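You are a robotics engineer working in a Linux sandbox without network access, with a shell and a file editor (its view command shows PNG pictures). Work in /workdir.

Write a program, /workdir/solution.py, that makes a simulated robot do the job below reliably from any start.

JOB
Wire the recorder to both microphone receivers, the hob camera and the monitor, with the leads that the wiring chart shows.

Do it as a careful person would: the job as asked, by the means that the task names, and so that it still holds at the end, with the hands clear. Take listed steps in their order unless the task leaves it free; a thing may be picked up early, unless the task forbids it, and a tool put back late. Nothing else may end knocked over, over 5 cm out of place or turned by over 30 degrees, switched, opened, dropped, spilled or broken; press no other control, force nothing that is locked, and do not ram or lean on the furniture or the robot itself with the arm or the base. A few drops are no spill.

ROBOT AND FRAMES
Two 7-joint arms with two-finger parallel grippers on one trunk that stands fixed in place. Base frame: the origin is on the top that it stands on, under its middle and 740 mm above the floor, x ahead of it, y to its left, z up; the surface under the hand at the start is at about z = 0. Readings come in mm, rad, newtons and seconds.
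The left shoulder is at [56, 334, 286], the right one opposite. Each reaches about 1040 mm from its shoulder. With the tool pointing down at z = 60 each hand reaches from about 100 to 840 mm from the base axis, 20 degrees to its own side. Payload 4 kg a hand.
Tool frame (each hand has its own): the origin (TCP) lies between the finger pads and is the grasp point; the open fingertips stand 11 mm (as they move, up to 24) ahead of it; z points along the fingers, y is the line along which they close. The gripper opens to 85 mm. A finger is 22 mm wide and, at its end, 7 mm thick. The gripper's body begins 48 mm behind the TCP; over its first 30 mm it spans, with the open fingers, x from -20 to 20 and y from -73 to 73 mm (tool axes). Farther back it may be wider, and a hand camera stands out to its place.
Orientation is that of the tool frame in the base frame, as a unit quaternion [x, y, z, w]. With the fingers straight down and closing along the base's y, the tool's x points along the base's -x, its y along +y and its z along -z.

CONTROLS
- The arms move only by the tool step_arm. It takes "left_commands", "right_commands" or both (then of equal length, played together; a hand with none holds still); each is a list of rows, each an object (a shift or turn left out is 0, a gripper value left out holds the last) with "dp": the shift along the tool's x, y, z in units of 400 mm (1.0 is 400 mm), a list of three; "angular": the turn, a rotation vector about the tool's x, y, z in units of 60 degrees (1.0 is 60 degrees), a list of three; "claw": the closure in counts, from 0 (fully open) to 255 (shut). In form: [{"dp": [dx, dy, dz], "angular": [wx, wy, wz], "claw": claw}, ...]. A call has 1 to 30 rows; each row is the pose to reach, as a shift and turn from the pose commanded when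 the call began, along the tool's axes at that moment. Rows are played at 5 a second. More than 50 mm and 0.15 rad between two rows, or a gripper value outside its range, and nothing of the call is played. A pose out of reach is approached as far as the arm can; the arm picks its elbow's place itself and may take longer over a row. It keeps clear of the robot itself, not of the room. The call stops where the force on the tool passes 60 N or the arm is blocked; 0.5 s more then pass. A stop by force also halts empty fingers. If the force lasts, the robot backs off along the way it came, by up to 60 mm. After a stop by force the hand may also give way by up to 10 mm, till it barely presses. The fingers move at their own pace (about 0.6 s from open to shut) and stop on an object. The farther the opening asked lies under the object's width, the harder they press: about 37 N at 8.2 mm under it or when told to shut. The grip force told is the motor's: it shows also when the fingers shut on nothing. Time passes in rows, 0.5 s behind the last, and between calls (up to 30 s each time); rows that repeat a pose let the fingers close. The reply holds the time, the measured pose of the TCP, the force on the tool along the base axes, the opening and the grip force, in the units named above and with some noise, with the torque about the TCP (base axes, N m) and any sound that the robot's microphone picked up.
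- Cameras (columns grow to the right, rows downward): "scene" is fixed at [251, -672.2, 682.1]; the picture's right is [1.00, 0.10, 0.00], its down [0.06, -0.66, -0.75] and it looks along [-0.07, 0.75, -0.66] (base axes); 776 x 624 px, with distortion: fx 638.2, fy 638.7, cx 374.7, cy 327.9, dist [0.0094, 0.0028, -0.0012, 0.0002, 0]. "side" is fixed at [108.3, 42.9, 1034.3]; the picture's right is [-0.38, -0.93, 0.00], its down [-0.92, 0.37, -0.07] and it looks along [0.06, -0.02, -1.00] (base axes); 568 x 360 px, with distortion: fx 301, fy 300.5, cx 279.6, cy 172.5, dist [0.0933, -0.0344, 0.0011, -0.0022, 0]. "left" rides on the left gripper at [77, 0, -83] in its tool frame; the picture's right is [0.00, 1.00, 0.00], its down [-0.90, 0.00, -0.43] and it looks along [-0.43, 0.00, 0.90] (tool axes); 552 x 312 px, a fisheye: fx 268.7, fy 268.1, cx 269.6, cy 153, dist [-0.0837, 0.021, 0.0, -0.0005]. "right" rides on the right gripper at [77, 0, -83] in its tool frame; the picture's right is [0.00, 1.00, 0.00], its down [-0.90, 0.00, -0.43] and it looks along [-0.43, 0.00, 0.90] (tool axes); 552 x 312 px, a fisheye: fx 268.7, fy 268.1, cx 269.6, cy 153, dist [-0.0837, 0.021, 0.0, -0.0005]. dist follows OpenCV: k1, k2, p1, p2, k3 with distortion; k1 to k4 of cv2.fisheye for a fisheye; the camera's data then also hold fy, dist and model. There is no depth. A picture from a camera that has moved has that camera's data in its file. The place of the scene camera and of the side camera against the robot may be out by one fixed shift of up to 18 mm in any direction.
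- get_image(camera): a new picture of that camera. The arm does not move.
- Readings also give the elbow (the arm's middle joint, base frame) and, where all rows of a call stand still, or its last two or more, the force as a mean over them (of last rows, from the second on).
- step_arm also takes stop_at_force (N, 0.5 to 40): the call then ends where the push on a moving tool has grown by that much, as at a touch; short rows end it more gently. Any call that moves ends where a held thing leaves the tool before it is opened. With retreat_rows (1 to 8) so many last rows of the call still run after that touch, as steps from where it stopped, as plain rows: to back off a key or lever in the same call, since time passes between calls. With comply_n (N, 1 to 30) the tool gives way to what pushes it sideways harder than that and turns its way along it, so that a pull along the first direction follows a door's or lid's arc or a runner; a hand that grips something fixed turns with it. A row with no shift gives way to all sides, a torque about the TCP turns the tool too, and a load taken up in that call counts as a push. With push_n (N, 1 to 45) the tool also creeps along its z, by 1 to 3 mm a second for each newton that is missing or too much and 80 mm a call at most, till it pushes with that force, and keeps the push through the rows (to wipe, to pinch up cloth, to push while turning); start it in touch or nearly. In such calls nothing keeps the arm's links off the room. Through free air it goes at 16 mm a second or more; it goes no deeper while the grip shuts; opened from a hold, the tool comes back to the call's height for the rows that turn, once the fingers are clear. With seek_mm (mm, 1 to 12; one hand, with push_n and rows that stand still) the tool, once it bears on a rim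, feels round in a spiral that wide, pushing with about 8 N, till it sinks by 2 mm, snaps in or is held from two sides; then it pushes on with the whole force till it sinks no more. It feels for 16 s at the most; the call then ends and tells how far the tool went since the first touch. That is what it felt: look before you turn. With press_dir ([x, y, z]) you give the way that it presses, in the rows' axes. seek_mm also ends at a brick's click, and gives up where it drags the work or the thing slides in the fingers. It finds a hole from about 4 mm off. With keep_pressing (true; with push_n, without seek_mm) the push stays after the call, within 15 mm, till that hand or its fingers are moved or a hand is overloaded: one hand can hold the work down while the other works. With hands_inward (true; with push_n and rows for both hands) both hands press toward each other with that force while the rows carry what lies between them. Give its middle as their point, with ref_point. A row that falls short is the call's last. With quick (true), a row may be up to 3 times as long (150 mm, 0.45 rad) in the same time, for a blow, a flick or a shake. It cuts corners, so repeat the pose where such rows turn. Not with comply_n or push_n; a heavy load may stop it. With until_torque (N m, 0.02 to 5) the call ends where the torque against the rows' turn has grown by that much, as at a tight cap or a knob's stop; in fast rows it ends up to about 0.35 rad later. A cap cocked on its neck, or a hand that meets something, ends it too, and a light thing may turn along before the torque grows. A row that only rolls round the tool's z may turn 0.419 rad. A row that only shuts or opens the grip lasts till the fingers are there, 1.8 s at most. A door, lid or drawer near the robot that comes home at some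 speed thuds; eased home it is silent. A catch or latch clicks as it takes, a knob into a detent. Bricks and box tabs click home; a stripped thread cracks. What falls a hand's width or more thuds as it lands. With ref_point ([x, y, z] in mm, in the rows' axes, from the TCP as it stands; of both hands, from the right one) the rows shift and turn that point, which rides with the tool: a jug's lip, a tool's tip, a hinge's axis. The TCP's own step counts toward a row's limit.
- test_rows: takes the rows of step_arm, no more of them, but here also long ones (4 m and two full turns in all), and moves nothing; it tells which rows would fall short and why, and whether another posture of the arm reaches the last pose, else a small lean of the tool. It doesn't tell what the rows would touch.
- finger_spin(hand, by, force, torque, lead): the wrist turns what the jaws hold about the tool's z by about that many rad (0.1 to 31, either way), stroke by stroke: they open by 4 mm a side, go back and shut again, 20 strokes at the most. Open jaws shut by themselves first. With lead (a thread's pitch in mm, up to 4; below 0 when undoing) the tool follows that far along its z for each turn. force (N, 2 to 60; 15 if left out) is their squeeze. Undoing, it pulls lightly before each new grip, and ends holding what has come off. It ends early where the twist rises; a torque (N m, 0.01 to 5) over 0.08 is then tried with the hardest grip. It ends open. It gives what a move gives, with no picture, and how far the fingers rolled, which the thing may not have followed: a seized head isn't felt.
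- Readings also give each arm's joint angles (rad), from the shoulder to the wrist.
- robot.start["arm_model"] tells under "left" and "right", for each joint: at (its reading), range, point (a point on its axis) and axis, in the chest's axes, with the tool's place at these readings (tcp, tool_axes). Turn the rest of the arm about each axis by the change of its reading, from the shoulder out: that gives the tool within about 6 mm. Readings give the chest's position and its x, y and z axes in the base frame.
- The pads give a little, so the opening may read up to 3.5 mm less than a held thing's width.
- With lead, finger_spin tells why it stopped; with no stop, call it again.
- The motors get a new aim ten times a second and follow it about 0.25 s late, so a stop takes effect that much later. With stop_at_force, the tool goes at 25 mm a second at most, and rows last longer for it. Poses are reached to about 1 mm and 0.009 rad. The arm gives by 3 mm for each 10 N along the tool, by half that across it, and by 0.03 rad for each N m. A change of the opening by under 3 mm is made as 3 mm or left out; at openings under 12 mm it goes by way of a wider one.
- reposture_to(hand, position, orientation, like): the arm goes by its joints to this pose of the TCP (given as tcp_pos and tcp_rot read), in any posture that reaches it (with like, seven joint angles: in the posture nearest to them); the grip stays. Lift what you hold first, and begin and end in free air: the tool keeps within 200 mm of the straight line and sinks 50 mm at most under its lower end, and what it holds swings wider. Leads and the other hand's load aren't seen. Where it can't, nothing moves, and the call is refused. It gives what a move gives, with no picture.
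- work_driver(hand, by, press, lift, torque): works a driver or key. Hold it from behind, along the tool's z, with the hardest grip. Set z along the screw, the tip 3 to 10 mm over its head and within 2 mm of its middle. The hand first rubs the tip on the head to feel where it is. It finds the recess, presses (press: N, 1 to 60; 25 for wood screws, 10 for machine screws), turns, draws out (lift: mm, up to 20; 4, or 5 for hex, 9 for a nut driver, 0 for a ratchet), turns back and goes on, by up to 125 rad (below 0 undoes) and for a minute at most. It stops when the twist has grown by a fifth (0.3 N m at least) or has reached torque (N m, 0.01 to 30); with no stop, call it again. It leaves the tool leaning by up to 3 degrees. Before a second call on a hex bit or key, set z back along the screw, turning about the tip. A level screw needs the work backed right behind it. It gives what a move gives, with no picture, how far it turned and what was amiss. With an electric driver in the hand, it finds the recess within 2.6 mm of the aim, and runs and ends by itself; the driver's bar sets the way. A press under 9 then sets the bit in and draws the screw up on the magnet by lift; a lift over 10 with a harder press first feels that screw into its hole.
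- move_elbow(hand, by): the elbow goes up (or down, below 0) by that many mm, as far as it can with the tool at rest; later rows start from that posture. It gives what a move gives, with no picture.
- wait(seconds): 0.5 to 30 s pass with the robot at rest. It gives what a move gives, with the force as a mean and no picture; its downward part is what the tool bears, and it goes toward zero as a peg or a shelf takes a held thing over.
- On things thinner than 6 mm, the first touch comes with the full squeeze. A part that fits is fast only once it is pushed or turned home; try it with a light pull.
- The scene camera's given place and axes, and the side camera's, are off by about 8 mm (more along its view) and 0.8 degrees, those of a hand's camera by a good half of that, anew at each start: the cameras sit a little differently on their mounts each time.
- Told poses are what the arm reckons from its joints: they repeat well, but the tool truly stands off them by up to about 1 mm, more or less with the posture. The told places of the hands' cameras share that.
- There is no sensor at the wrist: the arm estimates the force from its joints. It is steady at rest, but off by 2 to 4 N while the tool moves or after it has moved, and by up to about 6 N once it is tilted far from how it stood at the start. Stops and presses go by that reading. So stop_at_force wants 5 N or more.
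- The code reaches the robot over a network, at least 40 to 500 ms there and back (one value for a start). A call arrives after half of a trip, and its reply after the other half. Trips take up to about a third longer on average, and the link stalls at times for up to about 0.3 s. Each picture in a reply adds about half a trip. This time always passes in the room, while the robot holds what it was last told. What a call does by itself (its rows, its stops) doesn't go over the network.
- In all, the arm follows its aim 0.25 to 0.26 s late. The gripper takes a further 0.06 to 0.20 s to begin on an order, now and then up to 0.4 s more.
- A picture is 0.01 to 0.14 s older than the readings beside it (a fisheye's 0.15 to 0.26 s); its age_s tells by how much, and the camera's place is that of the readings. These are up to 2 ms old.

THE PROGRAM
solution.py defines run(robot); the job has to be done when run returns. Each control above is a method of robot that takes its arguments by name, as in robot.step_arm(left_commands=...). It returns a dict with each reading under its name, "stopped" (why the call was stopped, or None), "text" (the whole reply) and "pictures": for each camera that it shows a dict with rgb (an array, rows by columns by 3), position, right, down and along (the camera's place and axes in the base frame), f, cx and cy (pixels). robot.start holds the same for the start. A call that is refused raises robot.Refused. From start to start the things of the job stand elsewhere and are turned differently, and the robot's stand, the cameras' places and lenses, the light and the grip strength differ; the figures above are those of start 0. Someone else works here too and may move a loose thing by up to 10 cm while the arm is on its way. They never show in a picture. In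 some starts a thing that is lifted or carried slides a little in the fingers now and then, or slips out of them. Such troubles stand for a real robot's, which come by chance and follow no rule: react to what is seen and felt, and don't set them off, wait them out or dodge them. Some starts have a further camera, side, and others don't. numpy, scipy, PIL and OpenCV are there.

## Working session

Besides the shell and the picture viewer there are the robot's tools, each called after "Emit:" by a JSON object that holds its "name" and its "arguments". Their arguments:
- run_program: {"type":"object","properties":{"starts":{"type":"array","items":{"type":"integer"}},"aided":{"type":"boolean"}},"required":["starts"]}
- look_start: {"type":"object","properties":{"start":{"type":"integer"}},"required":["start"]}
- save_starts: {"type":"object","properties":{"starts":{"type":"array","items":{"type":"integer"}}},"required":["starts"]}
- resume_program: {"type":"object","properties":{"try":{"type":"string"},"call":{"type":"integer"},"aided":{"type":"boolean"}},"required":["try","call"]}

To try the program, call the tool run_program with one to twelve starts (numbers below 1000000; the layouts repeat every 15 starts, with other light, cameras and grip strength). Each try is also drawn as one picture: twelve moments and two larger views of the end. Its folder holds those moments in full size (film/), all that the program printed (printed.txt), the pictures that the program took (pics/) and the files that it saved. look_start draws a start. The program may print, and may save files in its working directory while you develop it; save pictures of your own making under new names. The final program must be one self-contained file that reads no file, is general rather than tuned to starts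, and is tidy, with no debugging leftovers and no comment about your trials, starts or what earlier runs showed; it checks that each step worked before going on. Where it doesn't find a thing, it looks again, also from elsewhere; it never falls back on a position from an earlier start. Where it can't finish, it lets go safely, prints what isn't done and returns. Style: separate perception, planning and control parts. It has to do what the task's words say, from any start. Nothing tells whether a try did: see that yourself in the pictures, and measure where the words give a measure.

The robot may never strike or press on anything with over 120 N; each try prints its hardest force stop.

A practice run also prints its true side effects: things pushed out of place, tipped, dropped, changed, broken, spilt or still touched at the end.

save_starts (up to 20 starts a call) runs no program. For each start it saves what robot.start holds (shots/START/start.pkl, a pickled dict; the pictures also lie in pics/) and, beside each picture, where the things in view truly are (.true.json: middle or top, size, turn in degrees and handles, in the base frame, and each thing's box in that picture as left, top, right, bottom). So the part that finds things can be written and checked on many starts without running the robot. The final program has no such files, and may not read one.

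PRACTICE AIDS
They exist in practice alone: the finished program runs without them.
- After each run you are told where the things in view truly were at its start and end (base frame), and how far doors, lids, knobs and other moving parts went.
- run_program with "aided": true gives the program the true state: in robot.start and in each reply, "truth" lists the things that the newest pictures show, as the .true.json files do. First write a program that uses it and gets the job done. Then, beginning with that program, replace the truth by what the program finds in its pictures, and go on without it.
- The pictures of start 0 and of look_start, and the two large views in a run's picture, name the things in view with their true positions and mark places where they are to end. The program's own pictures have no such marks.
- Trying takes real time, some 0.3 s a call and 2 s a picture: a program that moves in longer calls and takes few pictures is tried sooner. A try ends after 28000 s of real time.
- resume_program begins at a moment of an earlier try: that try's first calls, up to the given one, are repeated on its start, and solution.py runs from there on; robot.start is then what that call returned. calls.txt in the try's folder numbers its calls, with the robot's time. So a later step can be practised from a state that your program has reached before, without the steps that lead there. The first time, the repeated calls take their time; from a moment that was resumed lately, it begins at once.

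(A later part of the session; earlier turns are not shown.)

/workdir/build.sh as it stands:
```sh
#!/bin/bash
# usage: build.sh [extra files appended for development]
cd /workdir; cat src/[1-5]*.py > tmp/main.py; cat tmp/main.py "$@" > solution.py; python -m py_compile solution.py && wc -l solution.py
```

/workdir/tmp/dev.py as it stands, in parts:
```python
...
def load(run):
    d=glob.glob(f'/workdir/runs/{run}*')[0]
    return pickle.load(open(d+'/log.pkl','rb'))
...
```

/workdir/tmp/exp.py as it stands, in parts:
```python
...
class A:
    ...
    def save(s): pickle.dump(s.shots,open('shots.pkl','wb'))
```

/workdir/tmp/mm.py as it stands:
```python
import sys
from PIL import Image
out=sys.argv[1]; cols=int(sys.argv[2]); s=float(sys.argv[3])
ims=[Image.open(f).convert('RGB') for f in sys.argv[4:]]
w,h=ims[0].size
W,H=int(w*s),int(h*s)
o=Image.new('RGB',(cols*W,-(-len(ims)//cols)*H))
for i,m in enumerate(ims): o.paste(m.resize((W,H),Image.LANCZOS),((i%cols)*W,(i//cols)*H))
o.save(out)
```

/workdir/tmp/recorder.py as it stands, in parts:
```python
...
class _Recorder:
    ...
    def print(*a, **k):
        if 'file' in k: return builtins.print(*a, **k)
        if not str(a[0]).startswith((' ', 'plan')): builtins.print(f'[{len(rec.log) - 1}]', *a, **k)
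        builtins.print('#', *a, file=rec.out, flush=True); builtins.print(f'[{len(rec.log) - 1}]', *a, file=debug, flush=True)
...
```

Emit:
{"name": "run_program", "arguments": {"starts": [303,304,305,306,307,308,309,310,311,312,313,314]}}

```text
start 303: the program ran to its end; ended at 830 s after 400 calls; force stops 0; side effects: none; picture: runs/036_start303/film.png
truly, at the start (base frame, mm): blue lead middle [284.0, 242.0, 3.0]; blue jack plug middle [302.0, 86.0, 8.0], turned 178.0 degrees; blue jack plug middle [254.0, 88.0, 8.0], turned 178.0 degrees; red lead middle [192.0, 276.0, 3.0]; red jack plug middle [146.0, 125.0, 8.0], turned 154.0 degrees; red jack plug middle [103.0, 146.0, 8.0], turned 154.0 degrees; yellow lead middle [273.0, -279.0, 3.0]; yellow video plug middle [255.0, -131.0, 6.0], turned 21.0 degrees; yellow video plug middle [210.0, -148.0, 6.0], turned 21.0 degrees; green lead middle [66.0, -135.0, 3.0]; green video plug middle [155.0, -17.0, 6.0], turned -28.0 degrees; green video plug middle [113.0, 5.0, 6.0], turned -28.0 degrees; wiring chart middle [615.0, 15.0, 178.0], turned -108.0 degrees
truly, at the end (base frame, mm): blue lead middle [182.0, 190.0, 22.0]; blue jack plug middle [313.0, 345.0, 42.0], turned -90.0 degrees; blue jack plug middle [313.0, 39.0, 42.0], turned -90.0 degrees; red lead middle [164.0, 169.0, 17.0]; red jack plug middle [313.0, 225.0, 42.0], turned -90.0 degrees; red jack plug middle [313.0, 87.0, 42.0], turned -90.0 degrees; yellow lead middle [180.0, -158.0, 20.0]; yellow video plug middle [302.0, -310.0, 42.0], turned -91.0 degrees; yellow video plug middle [303.0, -9.0, 42.0], turned -90.0 degrees; green lead middle [161.0, -123.0, 20.0]; green video plug middle [302.0, -185.0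, 42.0], turned -90.0 degrees; green video plug middle [303.0, -57.0, 42.0], turned -90.0 degrees; press handle middle [380.0, 710.0, 12.0], turned -90.0 degrees; press spindle middle [380.0, 870.0, 56.0], turned -90.0 degrees
The blue lead: the fingers hold 6.5 mm instead of 4.6 mm.
All four leads are plugged in at both ends.

start 304: the program ran to its end; ended at 825 s after 399 calls; force stops 0; side effects: none; picture: runs/036_start304/film.png
truly, at the start (base frame, mm): blue lead middle [280.0, 272.0, 3.0]; blue jack plug middle [250.0, 114.0, 8.0], turned 145.0 degrees; blue jack plug middle [211.0, 142.0, 8.0], turned 145.0 degrees; red lead middle [76.0, 141.0, 3.0]; red jack plug middle [131.0, -7.0, 8.0], turned -168.0 degrees; red jack plug middle [85.0, -16.0, 8.0], turned -168.0 degrees; yellow lead middle [296.0, -121.0, 34.0]; yellow video plug middle [264.0, 17.0, 6.0], turned 35.0 degrees; yellow video plug middle [224.0, -10.0, 6.0], turned 35.0 degrees; green lead middle [192.0, -297.0, 3.0]; green video plug middle [172.0, -151.0, 6.0], turned 17.0 degrees; green video plug middle [126.0, -166.0, 6.0], turned 17.0 degrees; wiring chart middle [619.0, 113.0, 178.0], turned -91.0 degrees
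truly, at the end (base frame, mm): blue lead middle [183.0, 188.0, 18.0]; blue jack plug middle [313.0, 345.0, 42.0], turned -90.0 degrees; blue jack plug middle [313.0, 39.0, 42.0], turned -90.0 degrees; red lead middle [162.0, 159.0, 20.0]; red jack plug middle [313.0, 225.0, 42.0], turned -90.0 degrees; red jack plug middle [313.0, 87.0, 42.0], turned -90.0 degrees; yellow lead middle [213.0, -167.0, 42.0]; yellow video plug middle [302.0, -309.0, 43.0], turned -92.0 degrees; yellow video plug middle [302.0, -9.0, 42.0], turned 91.0 degrees; green lead middle [161.0, -123.0, 24.0]; green video plug middle [303.0, -185.0, 42.0], turned -90.0 degrees; green video plug middle [302.0, -57.0, 42.0], turned -90.0 degrees; press handle middle [380.0, 710.0, 12.0], turned -90.0 degrees; press spindle middle [380.0, 870.0, 56.0], turned -90.0 degrees
All four leads are plugged in at both ends.

start 305: the program ran to its end; ended at 1108 s after 497 calls; force stops 0; side effects: none; picture: runs/036_start305/film.png
truly, at the start (base frame, mm): blue lead middle [294.0, 595.0, 3.0]; blue jack plug middle [293.0, 435.0, 8.0], turned 154.0 degrees; blue jack plug middle [250.0, 456.0, 8.0], turned 154.0 degrees; red lead middle [61.0, 622.0, 3.0]; red jack plug middle [134.0, 482.0, 8.0], turned -161.0 degrees; red jack plug middle [89.0, 467.0, 8.0], turned -161.0 degrees; yellow lead middle [220.0, 170.0, 3.0]; yellow video plug middle [230.0, 317.0, 6.0], turned 6.0 degrees; yellow video plug middle [182.0, 312.0, 6.0], turned 6.0 degrees; green lead middle [117.0, 90.0, 3.0]; green video plug middle [120.0, 237.0, 6.0], turned 9.0 degrees; green video plug middle [72.0, 230.0, 6.0], turned 9.0 degrees; wiring chart middle [605.0, 251.0, 178.0], turned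 -72.0 degrees
truly, at the end (base frame, mm): blue lead middle [186.0, 484.0, 21.0]; blue jack plug middle [313.0, 645.0, 42.0], turned -90.0 degrees; blue jack plug middle [313.0, 339.0, 42.0], turned -90.0 degrees; red lead middle [162.0, 461.0, 20.0]; red jack plug middle [313.0, 525.0, 42.0], turned -90.0 degrees; red jack plug middle [313.0, 387.0, 42.0], turned -90.0 degrees; yellow lead middle [182.0, 132.0, 22.0]; yellow video plug middle [302.0, -10.0, 42.0], turned -90.0 degrees; yellow video plug middle [302.0, 290.0, 42.0], turned -88.0 degrees; green lead middle [161.0, 174.0, 21.0]; green video plug middle [302.0, 115.0, 42.0], turned -90.0 degrees; green video plug middle [302.0, 243.0, 42.0], turned -90.0 degrees
The red lead: the plug has shifted in the fingers.
All four leads are plugged in at both ends.

start 306: the program ran to its end; ended at 2486 s after 1063 calls; force stops 0; side effects: none; picture: runs/036_start306/film.png
truly, at the start (base frame, mm): blue lead middle [287.0, 547.0, 3.0]; blue jack plug middle [284.0, 387.0, 8.0], turned 162.0 degrees; blue jack plug middle [238.0, 402.0, 8.0], turned 162.0 degrees; red lead middle [102.0, 593.0, 3.0]; red jack plug middle [115.0, 436.0, 8.0], turned 176.0 degrees; red jack plug middle [67.0, 440.0, 8.0], turned 176.0 degrees; yellow lead middle [312.0, 137.0, 34.0]; yellow video plug middle [289.0, 271.0, 6.0], turned 21.0 degrees; yellow video plug middle [244.0, 254.0, 6.0], turned 21.0 degrees; green lead middle [172.0, 43.0, 3.0]; green video plug middle [168.0, 191.0, 6.0], turned 11.0 degrees; green video plug middle [121.0, 181.0, 6.0], turned 11.0 degrees; wiring chart middle [594.0, 253.0, 178.0], turned -101.0 degrees
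truly, at the end (base frame, mm): blue lead middle [188.0, 503.0, 19.0]; blue jack plug middle [313.0, 645.0, 42.0], turned -90.0 degrees; blue jack plug middle [313.0, 339.0, 42.0], turned -90.0 degrees; red lead middle [173.0, 457.0, 23.0]; red jack plug middle [313.0, 387.0, 42.0], turned -90.0 degrees; red jack plug middle [313.0, 525.0, 42.0], turned -90.0 degrees; yellow lead middle [263.0, 120.0, 31.0]; yellow video plug middle [302.0, -10.0, 42.0], turned -89.0 degrees; yellow video plug middle [302.0, 291.0, 43.0], turned 91.0 degrees; green lead middle [162.0, 168.0, 16.0]; green video plug middle [302.0, 115.0, 42.0], turned -90.0 degrees; green video plug middle [301.0, 241.0, 41.0], turned -85.0 degrees
The red lead: something lies in the place that was to be free.
The yellow lead: reposture_to was refused: it found no way there; nothing moved.
All four leads are plugged in at both ends.

start 307: the program ran to its end; ended at 803 s after 418 calls; force stops 0; side effects: none; picture: runs/036_start307/film.png
truly, at the start (base frame, mm): blue lead middle [267.0, 290.0, 3.0]; blue jack plug middle [257.0, 131.0, 8.0], turned 163.0 degrees; blue jack plug middle [210.0, 145.0, 8.0], turned 163.0 degrees; red lead middle [95.0, 147.0, 3.0]; red jack plug middle [177.0, 13.0, 8.0], turned -157.0 degrees; red jack plug middle [133.0, -6.0, 8.0], turned -157.0 degrees; yellow lead middle [284.0, -134.0, 3.0]; yellow video plug middle [301.0, 15.0, 6.0], turned 15.0 degrees; yellow video plug middle [255.0, 3.0, 6.0], turned 15.0 degrees; green lead middle [165.0, -275.0, 3.0]; green video plug middle [175.0, -128.0, 6.0], turned 6.0 degrees; green video plug middle [127.0, -133.0, 6.0], turned 6.0 degrees; wiring chart middle [605.0,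 46.0, 178.0], turned -83.0 degrees
truly, at the end (base frame, mm): blue lead middle [183.0, 190.0, 20.0]; blue jack plug middle [313.0, 345.0, 42.0], turned -90.0 degrees; blue jack plug middle [313.0, 39.0, 42.0], turned -90.0 degrees; red lead middle [162.0, 159.0, 19.0]; red jack plug middle [313.0, 225.0, 42.0], turned -90.0 degrees; red jack plug middle [313.0, 87.0, 42.0], turned -90.0 degrees; yellow lead middle [179.0, -152.0, 21.0]; yellow video plug middle [302.0, -310.0, 42.0], turned -91.0 degrees; yellow video plug middle [302.0, -9.0, 42.0], turned -89.0 degrees; green lead middle [162.0, -131.0, 19.0]; green video plug middle [303.0, -185.0, 42.0], turned -90.0 degrees; green video plug middle [302.0, -57.0, 42.0], turned -90.0 degrees; press handle middle [380.0, 710.0, 12.0], turned -90.0 degrees; press spindle middle [380.0, 870.0, 56.0], turned -90.0 degrees
All four leads are plugged in at both ends.

start 308: the program ran to its end; ended at 1392 s after 675 calls; force stops 0; side effects: none; picture: runs/036_start308/film.png
truly, at the start (base frame, mm): blue lead middle [154.0, 580.0, 7.0]; blue jack plug middle [237.0, 446.0, 7.0], turned 33.0 degrees; blue jack plug middle [194.0, 435.0, 8.0], turned 12.0 degrees; red lead middle [120.0, 591.0, 4.0]; red jack plug middle [143.0, 438.0, 7.0], turned -178.0 degrees; red jack plug middle [94.0, 433.0, 7.0], turned -178.0 degrees; yellow lead middle [276.0, 44.0, 3.0]; yellow video plug middle [256.0, 193.0, 6.0], turned 27.0 degrees; yellow video plug middle [213.0, 171.0, 6.0], turned 27.0 degrees; green lead middle [112.0, 178.0, 3.0]; green video plug middle [211.0, 287.0, 6.0], turned -33.0 degrees; green video plug middle [171.0, 313.0, 6.0], turned -33.0 degrees; wiring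 chart middle [604.0, 220.0, 178.0], turned -96.0 degrees
truly, at the end (base frame, mm): blue lead middle [206.0, 492.0, 31.0]; blue jack plug middle [313.0, 645.0, 42.0], turned 90.0 degrees; blue jack plug middle [313.0, 339.0, 42.0], turned 90.0 degrees; red lead middle [163.0, 446.0, 20.0]; red jack plug middle [313.0, 525.0, 42.0], turned -90.0 degrees; red jack plug middle [313.0, 387.0, 42.0], turned -90.0 degrees; yellow lead middle [182.0, 153.0, 20.0]; yellow video plug middle [302.0, -10.0, 42.0], turned -90.0 degrees; yellow video plug middle [302.0, 291.0, 43.0], turned -90.0 degrees; green lead middle [162.0, 170.0, 18.0]; green video plug middle [302.0, 115.0, 42.0], turned -90.0 degrees; green video plug middle [302.0, 243.0, 42.0], turned -89.0 degrees
The blue lead: reposture_to was refused: it found no way there; nothing moved.
The blue lead: reposture_to was refused: it found no way there; nothing moved.
The blue lead: reposture_to was refused: it found no way there; nothing moved.
The blue lead: reposture_to was refused: it found no way there; nothing moved.
The blue lead: reposture_to was refused: it found no way there; nothing moved.
The blue lead: reposture_to was refused: it found no way there; nothing moved.
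The blue lead: reposture_to was refused: it found no way there; nothing moved.
The blue lead: reposture_to was refused: it found no way there; nothing moved.
The blue lead: reposture_to was refused: it found no way there; nothing moved.
The blue lead: reposture_to was refused: it found no way there; nothing moved.
The blue lead: reposture_to was refused: it found no way there; nothing moved.
All four leads are plugged in at both ends.

start 309: the program ran to its end; ended at 1013 s after 470 calls; force stops 0; side effects: none; picture: runs/036_start309/film.png
truly, at the start (base frame, mm): blue lead middle [292.0, 335.0, 3.0]; blue jack plug middle [271.0, 176.0, 8.0], turned 149.0 degrees; blue jack plug middle [229.0, 201.0, 8.0], turned 149.0 degrees; red lead middle [23.0, 187.0, 3.0]; red jack plug middle [138.0, 79.0, 8.0], turned -142.0 degrees; red jack plug middle [100.0, 49.0, 8.0], turned -142.0 degrees; yellow lead middle [274.0, -301.0, 3.0]; yellow video plug middle [307.0, -157.0, 6.0], turned -4.0 degrees; yellow video plug middle [259.0, -154.0, 6.0], turned -4.0 degrees; green lead middle [224.0, -174.0, 3.0]; green video plug middle [225.0, -23.0, 6.0], turned 25.0 degrees; green video plug middle [181.0, -44.0, 6.0], turned 25.0 degrees; wiring chart middle [622.0, 41.0, 178.0], turned -87.0 degrees
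truly, at the end (base frame, mm): blue lead middle [183.0, 187.0, 18.0]; blue jack plug middle [313.0, 345.0, 42.0], turned -90.0 degrees; blue jack plug middle [313.0, 39.0, 42.0], turned -90.0 degrees; red lead middle [162.0, 158.0, 19.0]; red jack plug middle [313.0, 225.0, 42.0], turned -90.0 degrees; red jack plug middle [313.0, 87.0, 42.0], turned -90.0 degrees; yellow lead middle [182.0, -166.0, 22.0]; yellow video plug middle [302.0, -309.0, 42.0], turned -92.0 degrees; yellow video plug middle [302.0, -9.0, 42.0], turned -89.0 degrees; green lead middle [173.0, -134.0, 20.0]; green video plug middle [302.0, -57.0, 42.0], turned -90.0 degrees; green video plug middle [302.0, -185.0, 42.0], turned -90.0 degrees; press handle middle [380.0, 710.0, 12.0], turned -90.0 degrees; press spindle middle [380.0, 870.0, 56.0], turned -90.0 degrees
All four leads are plugged in at both ends.

start 310: the program ran to its end; ended at 981 s after 485 calls; force stops 0; side effects: none; picture: runs/036_start310/film.png
truly, at the start (base frame, mm): blue lead middle [327.0, 207.0, 36.0]; blue jack plug middle [275.0, 72.0, 8.0], turned 152.0 degrees; blue jack plug middle [232.0, 96.0, 7.0], turned 152.0 degrees; red lead middle [212.0, 319.0, 3.0]; red jack plug middle [158.0, 172.0, 8.0], turned 151.0 degrees; red jack plug middle [116.0, 195.0, 8.0], turned 151.0 degrees; yellow lead middle [214.0, -206.0, 3.0]; yellow video plug middle [281.0, -84.0, 6.0], turned -12.0 degrees; yellow video plug middle [241.0, -54.0, 6.0], turned -14.0 degrees; green lead middle [161.0, -238.0, 5.0]; green video plug middle [129.0, -93.0, 6.0], turned 20.0 degrees; green video plug middle [90.0, -111.0, 6.0], turned 16.0 degrees; wiring chart middle [604.0, 38.0, 178.0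], turned -85.0 degrees
truly, at the end (base frame, mm): blue lead middle [221.0, 192.0, 27.0]; blue jack plug middle [313.0, 345.0, 42.0], turned 90.0 degrees; blue jack plug middle [313.0, 39.0, 42.0], turned 89.0 degrees; red lead middle [162.0, 160.0, 20.0]; red jack plug middle [313.0, 225.0, 42.0], turned -90.0 degrees; red jack plug middle [313.0, 87.0, 42.0], turned -90.0 degrees; yellow lead middle [180.0, -164.0, 21.0]; yellow video plug middle [302.0, -310.0, 42.0], turned -90.0 degrees; yellow video plug middle [302.0, -9.0, 42.0], turned -90.0 degrees; green lead middle [162.0, -128.0, 18.0]; green video plug middle [302.0, -184.0, 42.0], turned -93.0 degrees; green video plug middle [302.0, -57.0, 43.0], turned -90.0 degrees; press handle middle [380.0, 710.0, 12.0], turned -90.0 degrees; press spindle middle [380.0, 870.0, 56.0], turned -90.0 degrees
All four leads are plugged in at both ends.

start 311: the program ran to its end; ended at 1112 s after 553 calls; force stops 0; side effects: none; picture: runs/036_start311/film.png
truly, at the start (base frame, mm): blue lead middle [210.0, 534.0, 3.0]; blue jack plug middle [297.0, 404.0, 8.0], turned -158.0 degrees; blue jack plug middle [254.0, 381.0, 8.0], turned -154.0 degrees; red lead middle [176.0, 641.0, 4.0]; red jack plug middle [154.0, 483.0, 8.0], turned 166.0 degrees; red jack plug middle [108.0, 500.0, 8.0], turned 167.0 degrees; yellow lead middle [187.0, 156.0, 3.0]; yellow video plug middle [197.0, 292.0, 6.0], turned -12.0 degrees; yellow video plug middle [150.0, 302.0, 6.0], turned -12.0 degrees; green lead middle [95.0, -4.0, 3.0]; green video plug middle [154.0, 131.0, 6.0], turned -14.0 degrees; green video plug middle [108.0, 143.0, 6.0], turned -14.0 degrees; wiring chart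 middle [602.0, 415.0, 178.0], turned -93.0 degrees
truly, at the end (base frame, mm): blue lead middle [182.0, 493.0, 20.0]; blue jack plug middle [313.0, 645.0, 42.0], turned -90.0 degrees; blue jack plug middle [313.0, 339.0, 42.0], turned -90.0 degrees; red lead middle [161.0, 458.0, 21.0]; red jack plug middle [313.0, 525.0, 42.0], turned -90.0 degrees; red jack plug middle [313.0, 387.0, 42.0], turned -90.0 degrees; yellow lead middle [183.0, 133.0, 22.0]; yellow video plug middle [302.0, -9.0, 42.0], turned -91.0 degrees; yellow video plug middle [302.0, 291.0, 42.0], turned -90.0 degrees; green lead middle [162.0, 168.0, 19.0]; green video plug middle [302.0, 115.0, 42.0], turned -90.0 degrees; green video plug middle [302.0, 243.0, 42.0], turned -90.0 degrees
All four leads are plugged in at both ends.

start 312: the program ran to its end; ended at 862 s after 433 calls; force stops 0; side effects: none; picture: runs/036_start312/film.png
truly, at the start (base frame, mm): blue lead middle [280.0, 240.0, 3.0]; blue jack plug middle [258.0, 81.0, 8.0], turned 152.0 degrees; blue jack plug middle [215.0, 103.0, 8.0], turned 152.0 degrees; red lead middle [141.0, 96.0, 3.0]; red jack plug middle [256.0, -12.0, 8.0], turned -142.0 degrees; red jack plug middle [218.0, -42.0, 8.0], turned -142.0 degrees; yellow lead middle [292.0, -257.0, 3.0]; yellow video plug middle [298.0, -106.0, 6.0], turned 20.0 degrees; yellow video plug middle [252.0, -122.0, 6.0], turned 20.0 degrees; green lead middle [148.0, -242.0, 3.0]; green video plug middle [142.0, -95.0, 6.0], turned 12.0 degrees; green video plug middle [95.0, -105.0, 6.0], turned 12.0 degrees; wiring chart middle [604.0, 53.0, 178.0], turned -95.0 degrees
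truly, at the end (base frame, mm): blue lead middle [208.0, 195.0, 22.0]; blue jack plug middle [313.0, 39.0, 42.0], turned -90.0 degrees; blue jack plug middle [313.0, 345.0, 42.0], turned -90.0 degrees; red lead middle [162.0, 159.0, 20.0]; red jack plug middle [313.0, 225.0, 42.0], turned -90.0 degrees; red jack plug middle [313.0, 87.0, 42.0], turned -90.0 degrees; yellow lead middle [225.0, -179.0, 33.0]; yellow video plug middle [302.0, -310.0, 42.0], turned -90.0 degrees; yellow video plug middle [302.0, -10.0, 42.0], turned -88.0 degrees; green lead middle [204.0, -183.0, 24.0]; green video plug middle [302.0, -185.0, 42.0], turned -91.0 degrees; green video plug middle [302.0, -57.0, 42.0], turned -89.0 degrees; press handle middle [380.0, 710.0, 12.0], turned -90.0 degrees
All four leads are plugged in at both ends.

start 313: the program ran to its end; ended at 638 s after 336 calls; force stops 0; side effects: none; picture: runs/036_start313/film.png
truly, at the start (base frame, mm): blue lead middle [202.0, 238.0, 5.0]; blue jack plug middle [256.0, 99.0, 7.0], turned -176.0 degrees; blue jack plug middle [206.0, 73.0, 7.0], turned -171.0 degrees; red lead middle [155.0, 249.0, 4.0]; red jack plug middle [110.0, 98.0, 7.0], turned 160.0 degrees; red jack plug middle [68.0, 118.0, 7.0], turned 154.0 degrees; yellow lead middle [262.0, -185.0, 3.0]; yellow video plug middle [261.0, -35.0, 6.0], turned 16.0 degrees; yellow video plug middle [215.0, -49.0, 6.0], turned 16.0 degrees; green lead middle [183.0, -171.0, 3.0]; green video plug middle [165.0, -24.0, 6.0], turned 17.0 degrees; green video plug middle [119.0, -38.0, 6.0], turned 17.0 degrees; wiring chart middle [575.0, -31.0, 178.0], turned -90.0 degrees
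truly, at the end (base frame, mm): blue lead middle [218.0, 218.0, 25.0]; blue jack plug middle [313.0, 345.0, 42.0], turned -90.0 degrees; blue jack plug middle [313.0, 39.0, 42.0], turned -90.0 degrees; red lead middle [166.0, 182.0, 22.0]; red jack plug middle [313.0, 225.0, 42.0], turned -90.0 degrees; red jack plug middle [313.0, 87.0, 42.0], turned -90.0 degrees; yellow lead middle [182.0, -169.0, 22.0]; yellow video plug middle [302.0, -310.0, 42.0], turned -90.0 degrees; yellow video plug middle [302.0, -10.0, 42.0], turned -88.0 degrees; green lead middle [160.0, -123.0, 22.0]; green video plug middle [302.0, -185.0, 42.0], turned -91.0 degrees; green video plug middle [302.0, -57.0, 43.0], turned -90.0 degrees; press handle middle [380.0, 710.0, 12.0], turned -90.0 degrees; press spindle middle [380.0, 870.0, 56.0], turned -90.0 degrees
All four leads are plugged in at both ends.

start 314: the program ran to its end; ended at 1258 s after 676 calls; force stops 0; side effects: none; picture: runs/036_start314/film.png
truly, at the start (base frame, mm): blue lead middle [286.0, 117.0, 4.0]; blue jack plug middle [290.0, -43.0, 8.0], turned 160.0 degrees; blue jack plug middle [245.0, -26.0, 8.0], turned 160.0 degrees; red lead middle [255.0, 255.0, 3.0]; red jack plug middle [275.0, 99.0, 8.0], turned 179.0 degrees; red jack plug middle [227.0, 100.0, 8.0], turned 179.0 degrees; yellow lead middle [243.0, -272.0, 3.0]; yellow video plug middle [291.0, -132.0, 6.0], turned -9.0 degrees; yellow video plug middle [244.0, -125.0, 6.0], turned -9.0 degrees; green lead middle [73.0, -162.0, 3.0]; green video plug middle [150.0, -36.0, 6.0], turned -22.0 degrees; green video plug middle [105.0, -18.0, 6.0], turned -22.0 degrees; wiring chart middle [618.0, 26.0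, 178.0], turned -88.0 degrees
truly, at the end (base frame, mm): blue lead middle [180.0, 192.0, 21.0]; blue jack plug middle [313.0, 345.0, 42.0], turned -90.0 degrees; blue jack plug middle [313.0, 39.0, 42.0], turned -90.0 degrees; red lead middle [164.0, 171.0, 19.0]; red jack plug middle [313.0, 225.0, 42.0], turned -90.0 degrees; red jack plug middle [313.0, 87.0, 42.0], turned -90.0 degrees; yellow lead middle [181.0, -138.0, 21.0]; yellow video plug middle [301.0, -307.0, 42.0], turned -99.0 degrees; yellow video plug middle [302.0, -9.0, 42.0], turned -90.0 degrees; green lead middle [163.0, -100.0, 22.0]; green video plug middle [302.0, -185.0, 42.0], turned -91.0 degrees; green video plug middle [301.0, -56.0, 43.0], turned -92.0 degrees; press handle middle [380.0, 710.0, 12.0], turned -90.0 degrees; press spindle middle [380.0, 870.0, 56.0], turned -90.0 degrees
The blue lead: the fingers met something 6 mm too early.
The blue lead: the right hand did not arrive (stopped in row 15 (right hand): the force on the tool changed by as much as was asked; the commanded pose now lies on the row's line, as far along as the tool got).
The blue lead: the fingers met something 9 mm too early.
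All four leads are plugged in at both ends.
```

```bash
cd /workdir && for s in 314 306 304; do ls runs/036_start$s/pics/*.png | sed 's/.*pics\///' | sort -n | tail -3 | sed "s|^|runs/036_start$s/pics/|"; done > tmp/l.txt; python3 tmp/mm.py tmp/v.png 3 1.1 $(cat tmp/l.txt); awk '{printf "%s:%s:%s ", $1,$2,substr($4,1,4)} END{print ""}' runs/036_start308/calls.txt | fold -w 200 | head -32; grep -v "step_arm$\|reposture_to$\|wait$\|get_image$\|test_rows$" runs/036_start308/calls.txt | head -40
```

```text
1:1.2:step 2:2.6:step 3:4.2:step 4:5.6:step 5:8.0:repo 6:10.6:repo 7:12.6:repo 8:14.7:repo 9:16.7:repo 10:17.8:wait 11:17.9:get_ 12:20.0:repo 13:22.1:repo 14:24.3:repo 15:27.0:repo 16:29.6:repo 17:31.
7:repo 18:33.7:repo 19:35.7:repo 20:36.9:wait 21:37.0:get_ 22:39.7:repo 23:42.1:repo 24:44.5:repo 25:47.0:repo 26:48.1:wait 27:48.2:get_ 28:50.9:repo 29:53.2:repo 30:56.1:repo 31:58.4:repo 32:59.5:wai
t 33:59.6:get_ 34:62.0:repo 35:64.3:repo 36:66.6:repo 37:68.9:repo 38:70.0:wait 39:70.1:get_ 40:72.7:repo 41:75.3:repo 42:77.9:repo 43:79.2:wait 44:79.3:get_ 45:81.7:repo 46:84.0:repo 47:86.3:repo 48:
88.6:repo 49:89.7:wait 50:89.8:get_ 51:92.2:repo 52:94.5:repo 53:96.8:repo 54:99.7:repo 55:102.2:repo 56:103.9:repo 57:105.0:wait 58:105.1:get_ 59:107.3:repo 60:108.4:wait 61:108.5:get_ 62:111.1:repo 
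63:112.2:wait 64:112.3:get_ 65:115.4:repo 66:117.7:repo 67:119.9:repo 68:122.2:repo 69:125.3:repo 70:127.7:repo 71:130.0:repo 72:131.1:wait 73:131.2:get_ 74:135.1:repo 75:137.8:repo 76:140.1:repo 77:1
42.3:repo 78:144.5:repo 79:145.6:wait 80:145.8:get_ 81:150.2:repo 82:152.3:repo 83:154.7:repo 84:156.8:repo 85:157.9:wait 86:158.0:get_ 87:160.3:step 88:160.4:test 89:162.2:step 90:164.2:step 91:165.2
:step 92:166.6:step 93:178.2:step 94:179.4:wait 95:179.5:get_ 96:182.0:step 97:186.3:step 98:187.7:step 99:188.7:step 100:191.3:step 101:192.9:step 102:194.3:step 103:197.7:step 104:199.5:repo 105:200
.7:wait 106:200.8:get_ 107:203.1:repo 108:205.5:repo 109:207.7:repo 110:209.9:repo 111:211.1:wait 112:211.2:get_ 113:213.8:repo 114:215.6:repo 115:216.7:wait 116:216.8:get_ 117:221.7:repo 118:223.9:re
po 119:226.1:repo 120:228.0:repo 121:230.0:repo 122:232.5:repo 123:233.9:repo 124:255.1:repo 125:257.7:repo 126:260.7:repo 127:262.9:repo 128:265.6:repo 129:268.1:repo 130:270.7:repo 131:273.1:repo 13
2:275.5:repo 133:276.6:wait 134:276.8:get_ 135:278.8:step 136:278.9:test 137:280.7:step 138:282.7:step 139:283.7:step 140:284.9:step 141:294.3:step 142:295.4:wait 143:295.5:get_ 144:298.2:step 145:302
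.7:step 146:303.9:step 147:304.9:step 148:307.5:step 149:309.1:step 150:310.5:step 151:313.9:step 152:316.7:repo 153:317.8:wait 154:317.9:get_ 155:319.9:repo 156:321.9:repo 157:323.0:wait 158:323.1:ge
t_ 159:325.5:repo 160:327.3:repo 161:328.4:wait 162:328.5:get_ 163:333.7:repo 164:336.4:repo 165:339.1:repo 166:341.8:repo 167:342.9:wait 168:343.0:get_ 169:346.0:step 170:346.1:test 171:348.0:step 17
2:349.9:step 173:350.9:step 174:352.3:step 175:363.0:step 176:366.8:step 177:368.0:step 178:369.0:step 179:373.2:step 180:374.8:step 181:376.2:step 182:379.6:step 183:381.9:repo 184:384.2:repo 185:386
.6:repo 186:387.6:wait 187:387.8:get_ 188:390.3:repo 189:392.1:repo 190:393.2:wait 191:393.3:get_ 192:397.0:repo 193:399.2:repo 194:400.3:wait 195:400.4:get_ 196:402.8:step 197:402.9:test 198:404.7:st
ep 199:406.6:step 200:407.6:step 201:409.0:step 202:420.5:step 203:421.6:wait 204:421.8:get_ 205:423.8:step 206:426.4:step 207:428.7:step 208:430.7:step 209:432.7:step 210:445.0:step 211:446.2:step 21
2:447.2:step 213:450.2:step 214:451.8:step 215:453.2:step 216:456.6:step 217:459.3:repo 218:460.4:wait 219:460.5:get_ 220:463.1:repo 221:465.7:repo 222:466.8:wait 223:466.9:get_ 224:470.1:repo 225:472
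.6:repo 226:475.0:repo 227:477.5:repo 228:480.0:repo 229:481.1:wait 230:481.2:get_ 231:484.8:repo 232:486.8:repo 233:487.9:wait 234:488.0:get_ 235:489.9:step 236:490.0:test 237:491.8:step 238:493.7:st
ep 239:494.7:step 240:496.1:step 241:508.3:step 242:509.4:wait 243:509.6:get_ 244:511.6:step 245:518.2:step 246:519.4:step 247:520.4:step 248:523.0:step 249:524.6:step 250:526.0:step 251:529.4:step 25
2:531.8:repo 253:534.2:repo 254:536.6:repo 255:539.0:repo 256:541.3:repo 257:542.4:wait 258:542.5:get_ 259:544.7:repo 260:546.4:repo 261:548.4:repo 262:549.5:wait 263:549.6:get_ 264:551.6:repo 265:553
.8:repo 266:554.9:wait 267:555.0:get_ 268:558.1:repo 269:560.8:repo 270:564.1:repo 271:566.5:repo 272:568.9:repo 273:571.6:repo 274:572.7:wait 275:572.8:get_ 276:574.6:step 277:574.7:test 278:576.5:st
ep 279:578.4:step 280:579.4:step 281:580.6:step 282:593.9:step 283:595.0:wait 284:595.1:get_ 285:597.2:step 286:604.2:step 287:605.5:step 288:606.5:step 289:609.1:step 290:610.7:step 291:612.1:step 29
2:615.5:step 293:617.5:repo 294:618.6:wait 295:618.7:get_ 296:620.8:repo 297:621.9:wait 298:622.0:get_ 299:624.4:repo 300:626.8:repo 301:629.0:repo 302:631.7:repo 303:634.9:repo 304:637.3:repo 305:638
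.4:wait 306:638.5:get_ 307:647.8:repo 308:651.4:repo 309:654.0:repo 310:656.3:repo 311:658.5:repo 312:660.9:repo 313:663.6:repo 314:666.3:repo 315:667.4:wait 316:667.5:get_ 317:677.8:repo 318:679.8:re
po 319:681.9:repo 320:684.1:repo 321:685.2:wait 322:685.3:get_ 323:687.7:step 324:687.8:test 325:689.6:step 326:691.6:step 327:692.6:step 328:693.8:step 329:699.3:step 330:700.7:step 331:701.9:step 33
2:702.9:step 333:707.1:step 334:708.7:step 335:710.1:step 336:713.5:step 337:715.8:repo 338:718.2:repo 339:720.5:repo 340:721.6:wait 341:721.7:get_ 342:724.4:repo 343:726.5:repo 344:728.8:repo 345:729
.9:wait 346:730.0:get_ 347:732.9:repo 348:735.1:repo 349:737.0:repo 350:739.7:repo 351:742.0:repo 352:744.3:repo 353:745.4:wait 354:745.5:get_ 355:748.2:repo 356:750.7:repo 357:753.2:repo 358:754.3:wa
it 359:754.4:get_ 360:756.9:repo 361:759.4:repo 362:761.4:repo 363:762.5:wait 364:762.6:get_ 365:765.8:repo 366:768.0:repo 367:770.2:repo 368:771.3:wait 369:771.4:get_ 370:778.3:repo 371:782.1:repo 37
2:785.4:repo 373:787.5:repo 374:788.6:wait 375:788.7:get_ 376:792.8:step 377:792.9:test 378:794.7:step 379:796.8:step 380:797.8:step 381:799.2:step 382:804.5:step 383:807.0:step 384:808.4:step 385:809
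.4:step 386:813.6:step 387:815.2:step 388:816.6:step 389:820.0:step 390:822.7:repo 391:824.6:repo 392:827.4:repo 393:829.4:repo 394:831.7:repo 395:834.0:repo 396:835.1:wait 397:835.2:get_ 398:837.7:re
po 399:839.7:repo 400:840.8:wait 401:840.9:get_ 402:844.7:repo 403:847.9:repo 404:851.0:repo 405:853.0:repo 406:855.8:repo 407:858.9:repo 408:860.0:wait 409:860.1:get_ 410:862.4:step 411:862.5:test 41
2:864.3:step 413:866.3:step 414:868.0:step 415:869.4:step 416:879.1:step 417:880.2:wait 418:880.3:get_ 419:882.4:step 420:889.1:step 421:890.5:step 422:891.5:step 423:894.2:step 424:895.8:step 425:897
.2:step 426:900.6:step 427:902.3:repo 428:903.4:wait 429:903.5:get_ 430:906.2:repo 431:907.3:wait 432:907.4:get_ 433:910.5:repo 434:913.5:repo 435:915.8:repo 436:918.0:repo 437:920.2:repo 438:921.3:wa
```

View /workdir/tmp/v.png

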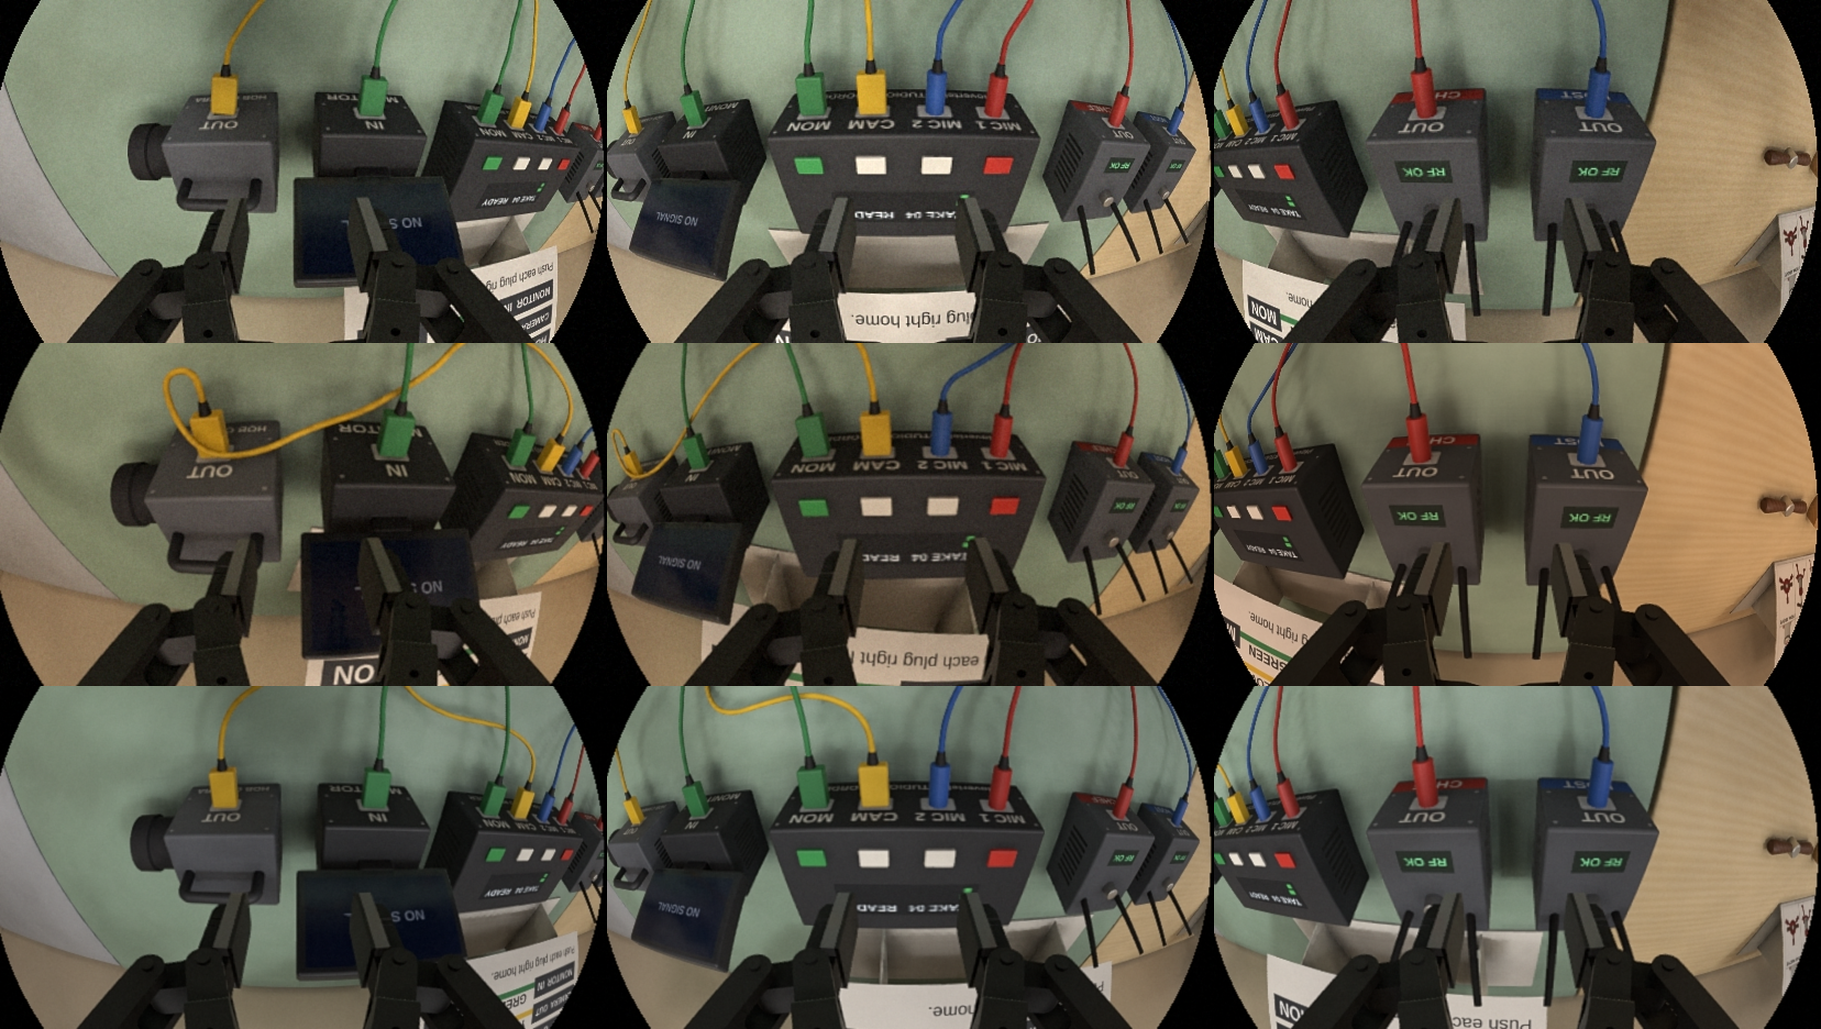

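```bash
cd /workdir && cat tmp/describe.py tmp/recorder.py; diff src_v6/5_job.py src_v7/5_job.py; python3 tmp/mm.py tmp/v.png 2 1.1 runs/036_start314/film/11_*.png runs/036_start306/film/11_*.png
```

```text
def describe(m):
    if m is None: return 'NONE'
    g=m.path[GRASP]; e=m.path[-1]; hd=lambda T:np.degrees(np.arctan2(-T[0,1],T[1,1])+0)
    return f"{m.cost:.1f} {m.side[0]} {m.plug.colour} {'cable' if m.width<6 else 'pin' if m.width<7 else 'edge' if m.width==12 else 'ENDS' if m.width>40 else 'body'} plug{m.plug.place.round()} h{np.degrees(heading_of(m.plug.pose)):.0f} spot{m.spot.round()} hand{hd(g):.0f} tilt{np.degrees(np.arcsin(-g[2,0])):.0f} open{m.opening:.0f} -> {m.socket or e[:2,3].round()} h{hd(e):.0f}"


# ---- development only: records every call
import pickle as _pickle, time as _time, traceback as _traceback
_plain_run = run
class _Recorder:
    def __init__(s, robot):
        s._robot = robot; s.start = robot.start; s.Refused = robot.Refused; s.log = [('start', {}, robot.start)]
        s.out = open('trace.txt', 'w'); s.cpu = _time.process_time()
    def __getattr__(s, name):
        def call(**kw):
            cpu = _time.process_time() - s.cpu
            try:
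                r = getattr(s._robot, name)(**kw)
            except s.Refused as e:
                s.log.append((name, kw, str(e))); print(len(s.log) - 1, name, 'REFUSED', e, file=s.out, flush=True); raise
            s.log.append((name, kw, r)); s.cpu = _time.process_time()
            h = kw.get('hand') or kw.get('camera') or ('left' if 'left_commands' in kw else 'right')
            opts = {k: v for k, v in kw.items() if k in ('stop_at_force', 'push_n', 'seek_mm')}
            extra = {k: str(v)[:90] for k, v in r.items() if not k.startswith(('left_', 'right_', 'chest', 'left joints', 'right joints', 'taken')) and k not in ('text', 'clock', 'stopped', 'pictures', 'truth', 'stops so far')}
            print(len(s.log) - 1, name[:6], h[0], r.get('clock', ''), f'cpu{cpu:.1f}' if cpu > 0.5 else '', opts or '', r.get(h + '_tcp_pos', ''), r.get(h + '_wrist_force', ''), r.get(h + '_width', ''), extra or '',
                  r['text'][:150] if name == 'test_rows' else '', file=s.out, flush=True)
            return r
        return call
def run(robot):
    global print
    import builtins
    rec = _Recorder(robot); debug = open('debug.txt', 'w')
    def print(*a, **k):
        if 'file' in k: return builtins.print(*a, **k)
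        if not str(a[0]).startswith((' ', 'plan')): builtins.print(f'[{len(rec.log) - 1}]', *a, **k)
        builtins.print('#', *a, file=rec.out, flush=True); builtins.print(f'[{len(rec.log) - 1}]', *a, file=debug, flush=True)
    try:
        _plain_run(rec)
    except Exception:
        print(_traceback.format_exc())
    finally:
        _pickle.dump(rec.log, open('log.pkl', 'wb'))
1a2
> 
90d90
<                     print("   inspect", name, out)
102c102
<         """Looks down from both sides of where the lead's plugs were last seen, then from elsewhere, then along its cable."""
---
>         """Looks down from both sides of where the lead was last seen, then from elsewhere, then along its cable."""
134d133
<             print("plan", describe(move))
156d154
<             print("  ->", describe(settled))
176,177c174
<         except Setback as setback:
<             print("   setback", setback)
---
>         except Setback:
190d186
<                 print("   POP")
```

View /workdir/tmp/v.png

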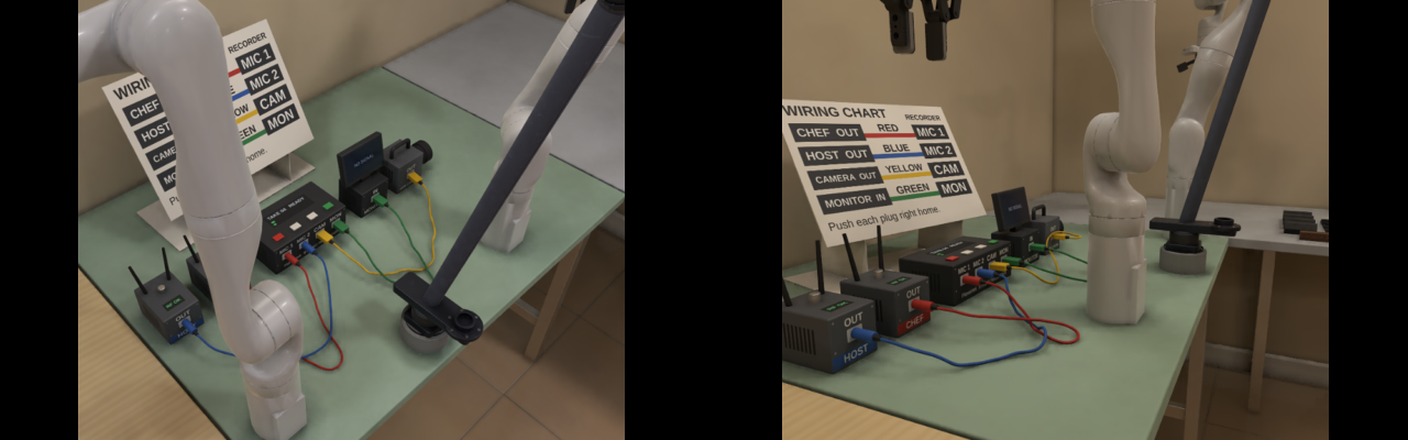

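```bash
cd /workdir && python3 - <<'E'
import json,glob,numpy as np,sys
sys.path.insert(0,'tmp')
from PIL import Image,ImageDraw
import cv2
def crops(run,target,after=0):
    out=[]
    for f in sorted(glob.glob(f'runs/{run}/pics/*.json'),key=lambda f:int(f.split('/')[-1].split('_')[0])):
        d=json.load(open(f))
        if d.get('model')!='fisheye': continue
        v=np.array(target)-d['position']; R=np.array([d['right'],d['down'],d['along']]); c=R@v
        th=np.arctan2(np.hypot(c[0],c[1]),c[2]); r=th*(1+d['dist'][0]*th**2+d['dist'][1]*th**4)
        u=d['cx']+d['f']*r*c[0]/np.hypot(c[0],c[1]); w=d['cy']+d['f']*r*c[1]/np.hypot(c[0],c[1])
        n=int(f.split('/')[-1].split('_')[0])
        if n<after or not(20<u<530 and 0<w<260): continue
        h=90*268/np.linalg.norm(v)
        im=Image.open(f[:-4]+'png').convert('RGB').crop((u-h,w-1.3*h,u+h,w+.7*h)).resize((280,280),Image.LANCZOS)
        ImageDraw.Draw(im).text((3,3),f.split('/')[-1],fill='white'); out.append(im)
    return out
ims=crops('036_start314',(302,-310,42),after=440)
print(len(ims)); ims=ims[-24:]
o=Image.new('RGB',(6*280,-(-len(ims)//6)*280))
for i,m in enumerate(ims): o.paste(m,((i%6)*280,(i//6)*280))
o.save('tmp/v.png')
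E
./build.sh tmp/describe.py tmp/recorder.py
```

```text
27
2368 solution.py
```

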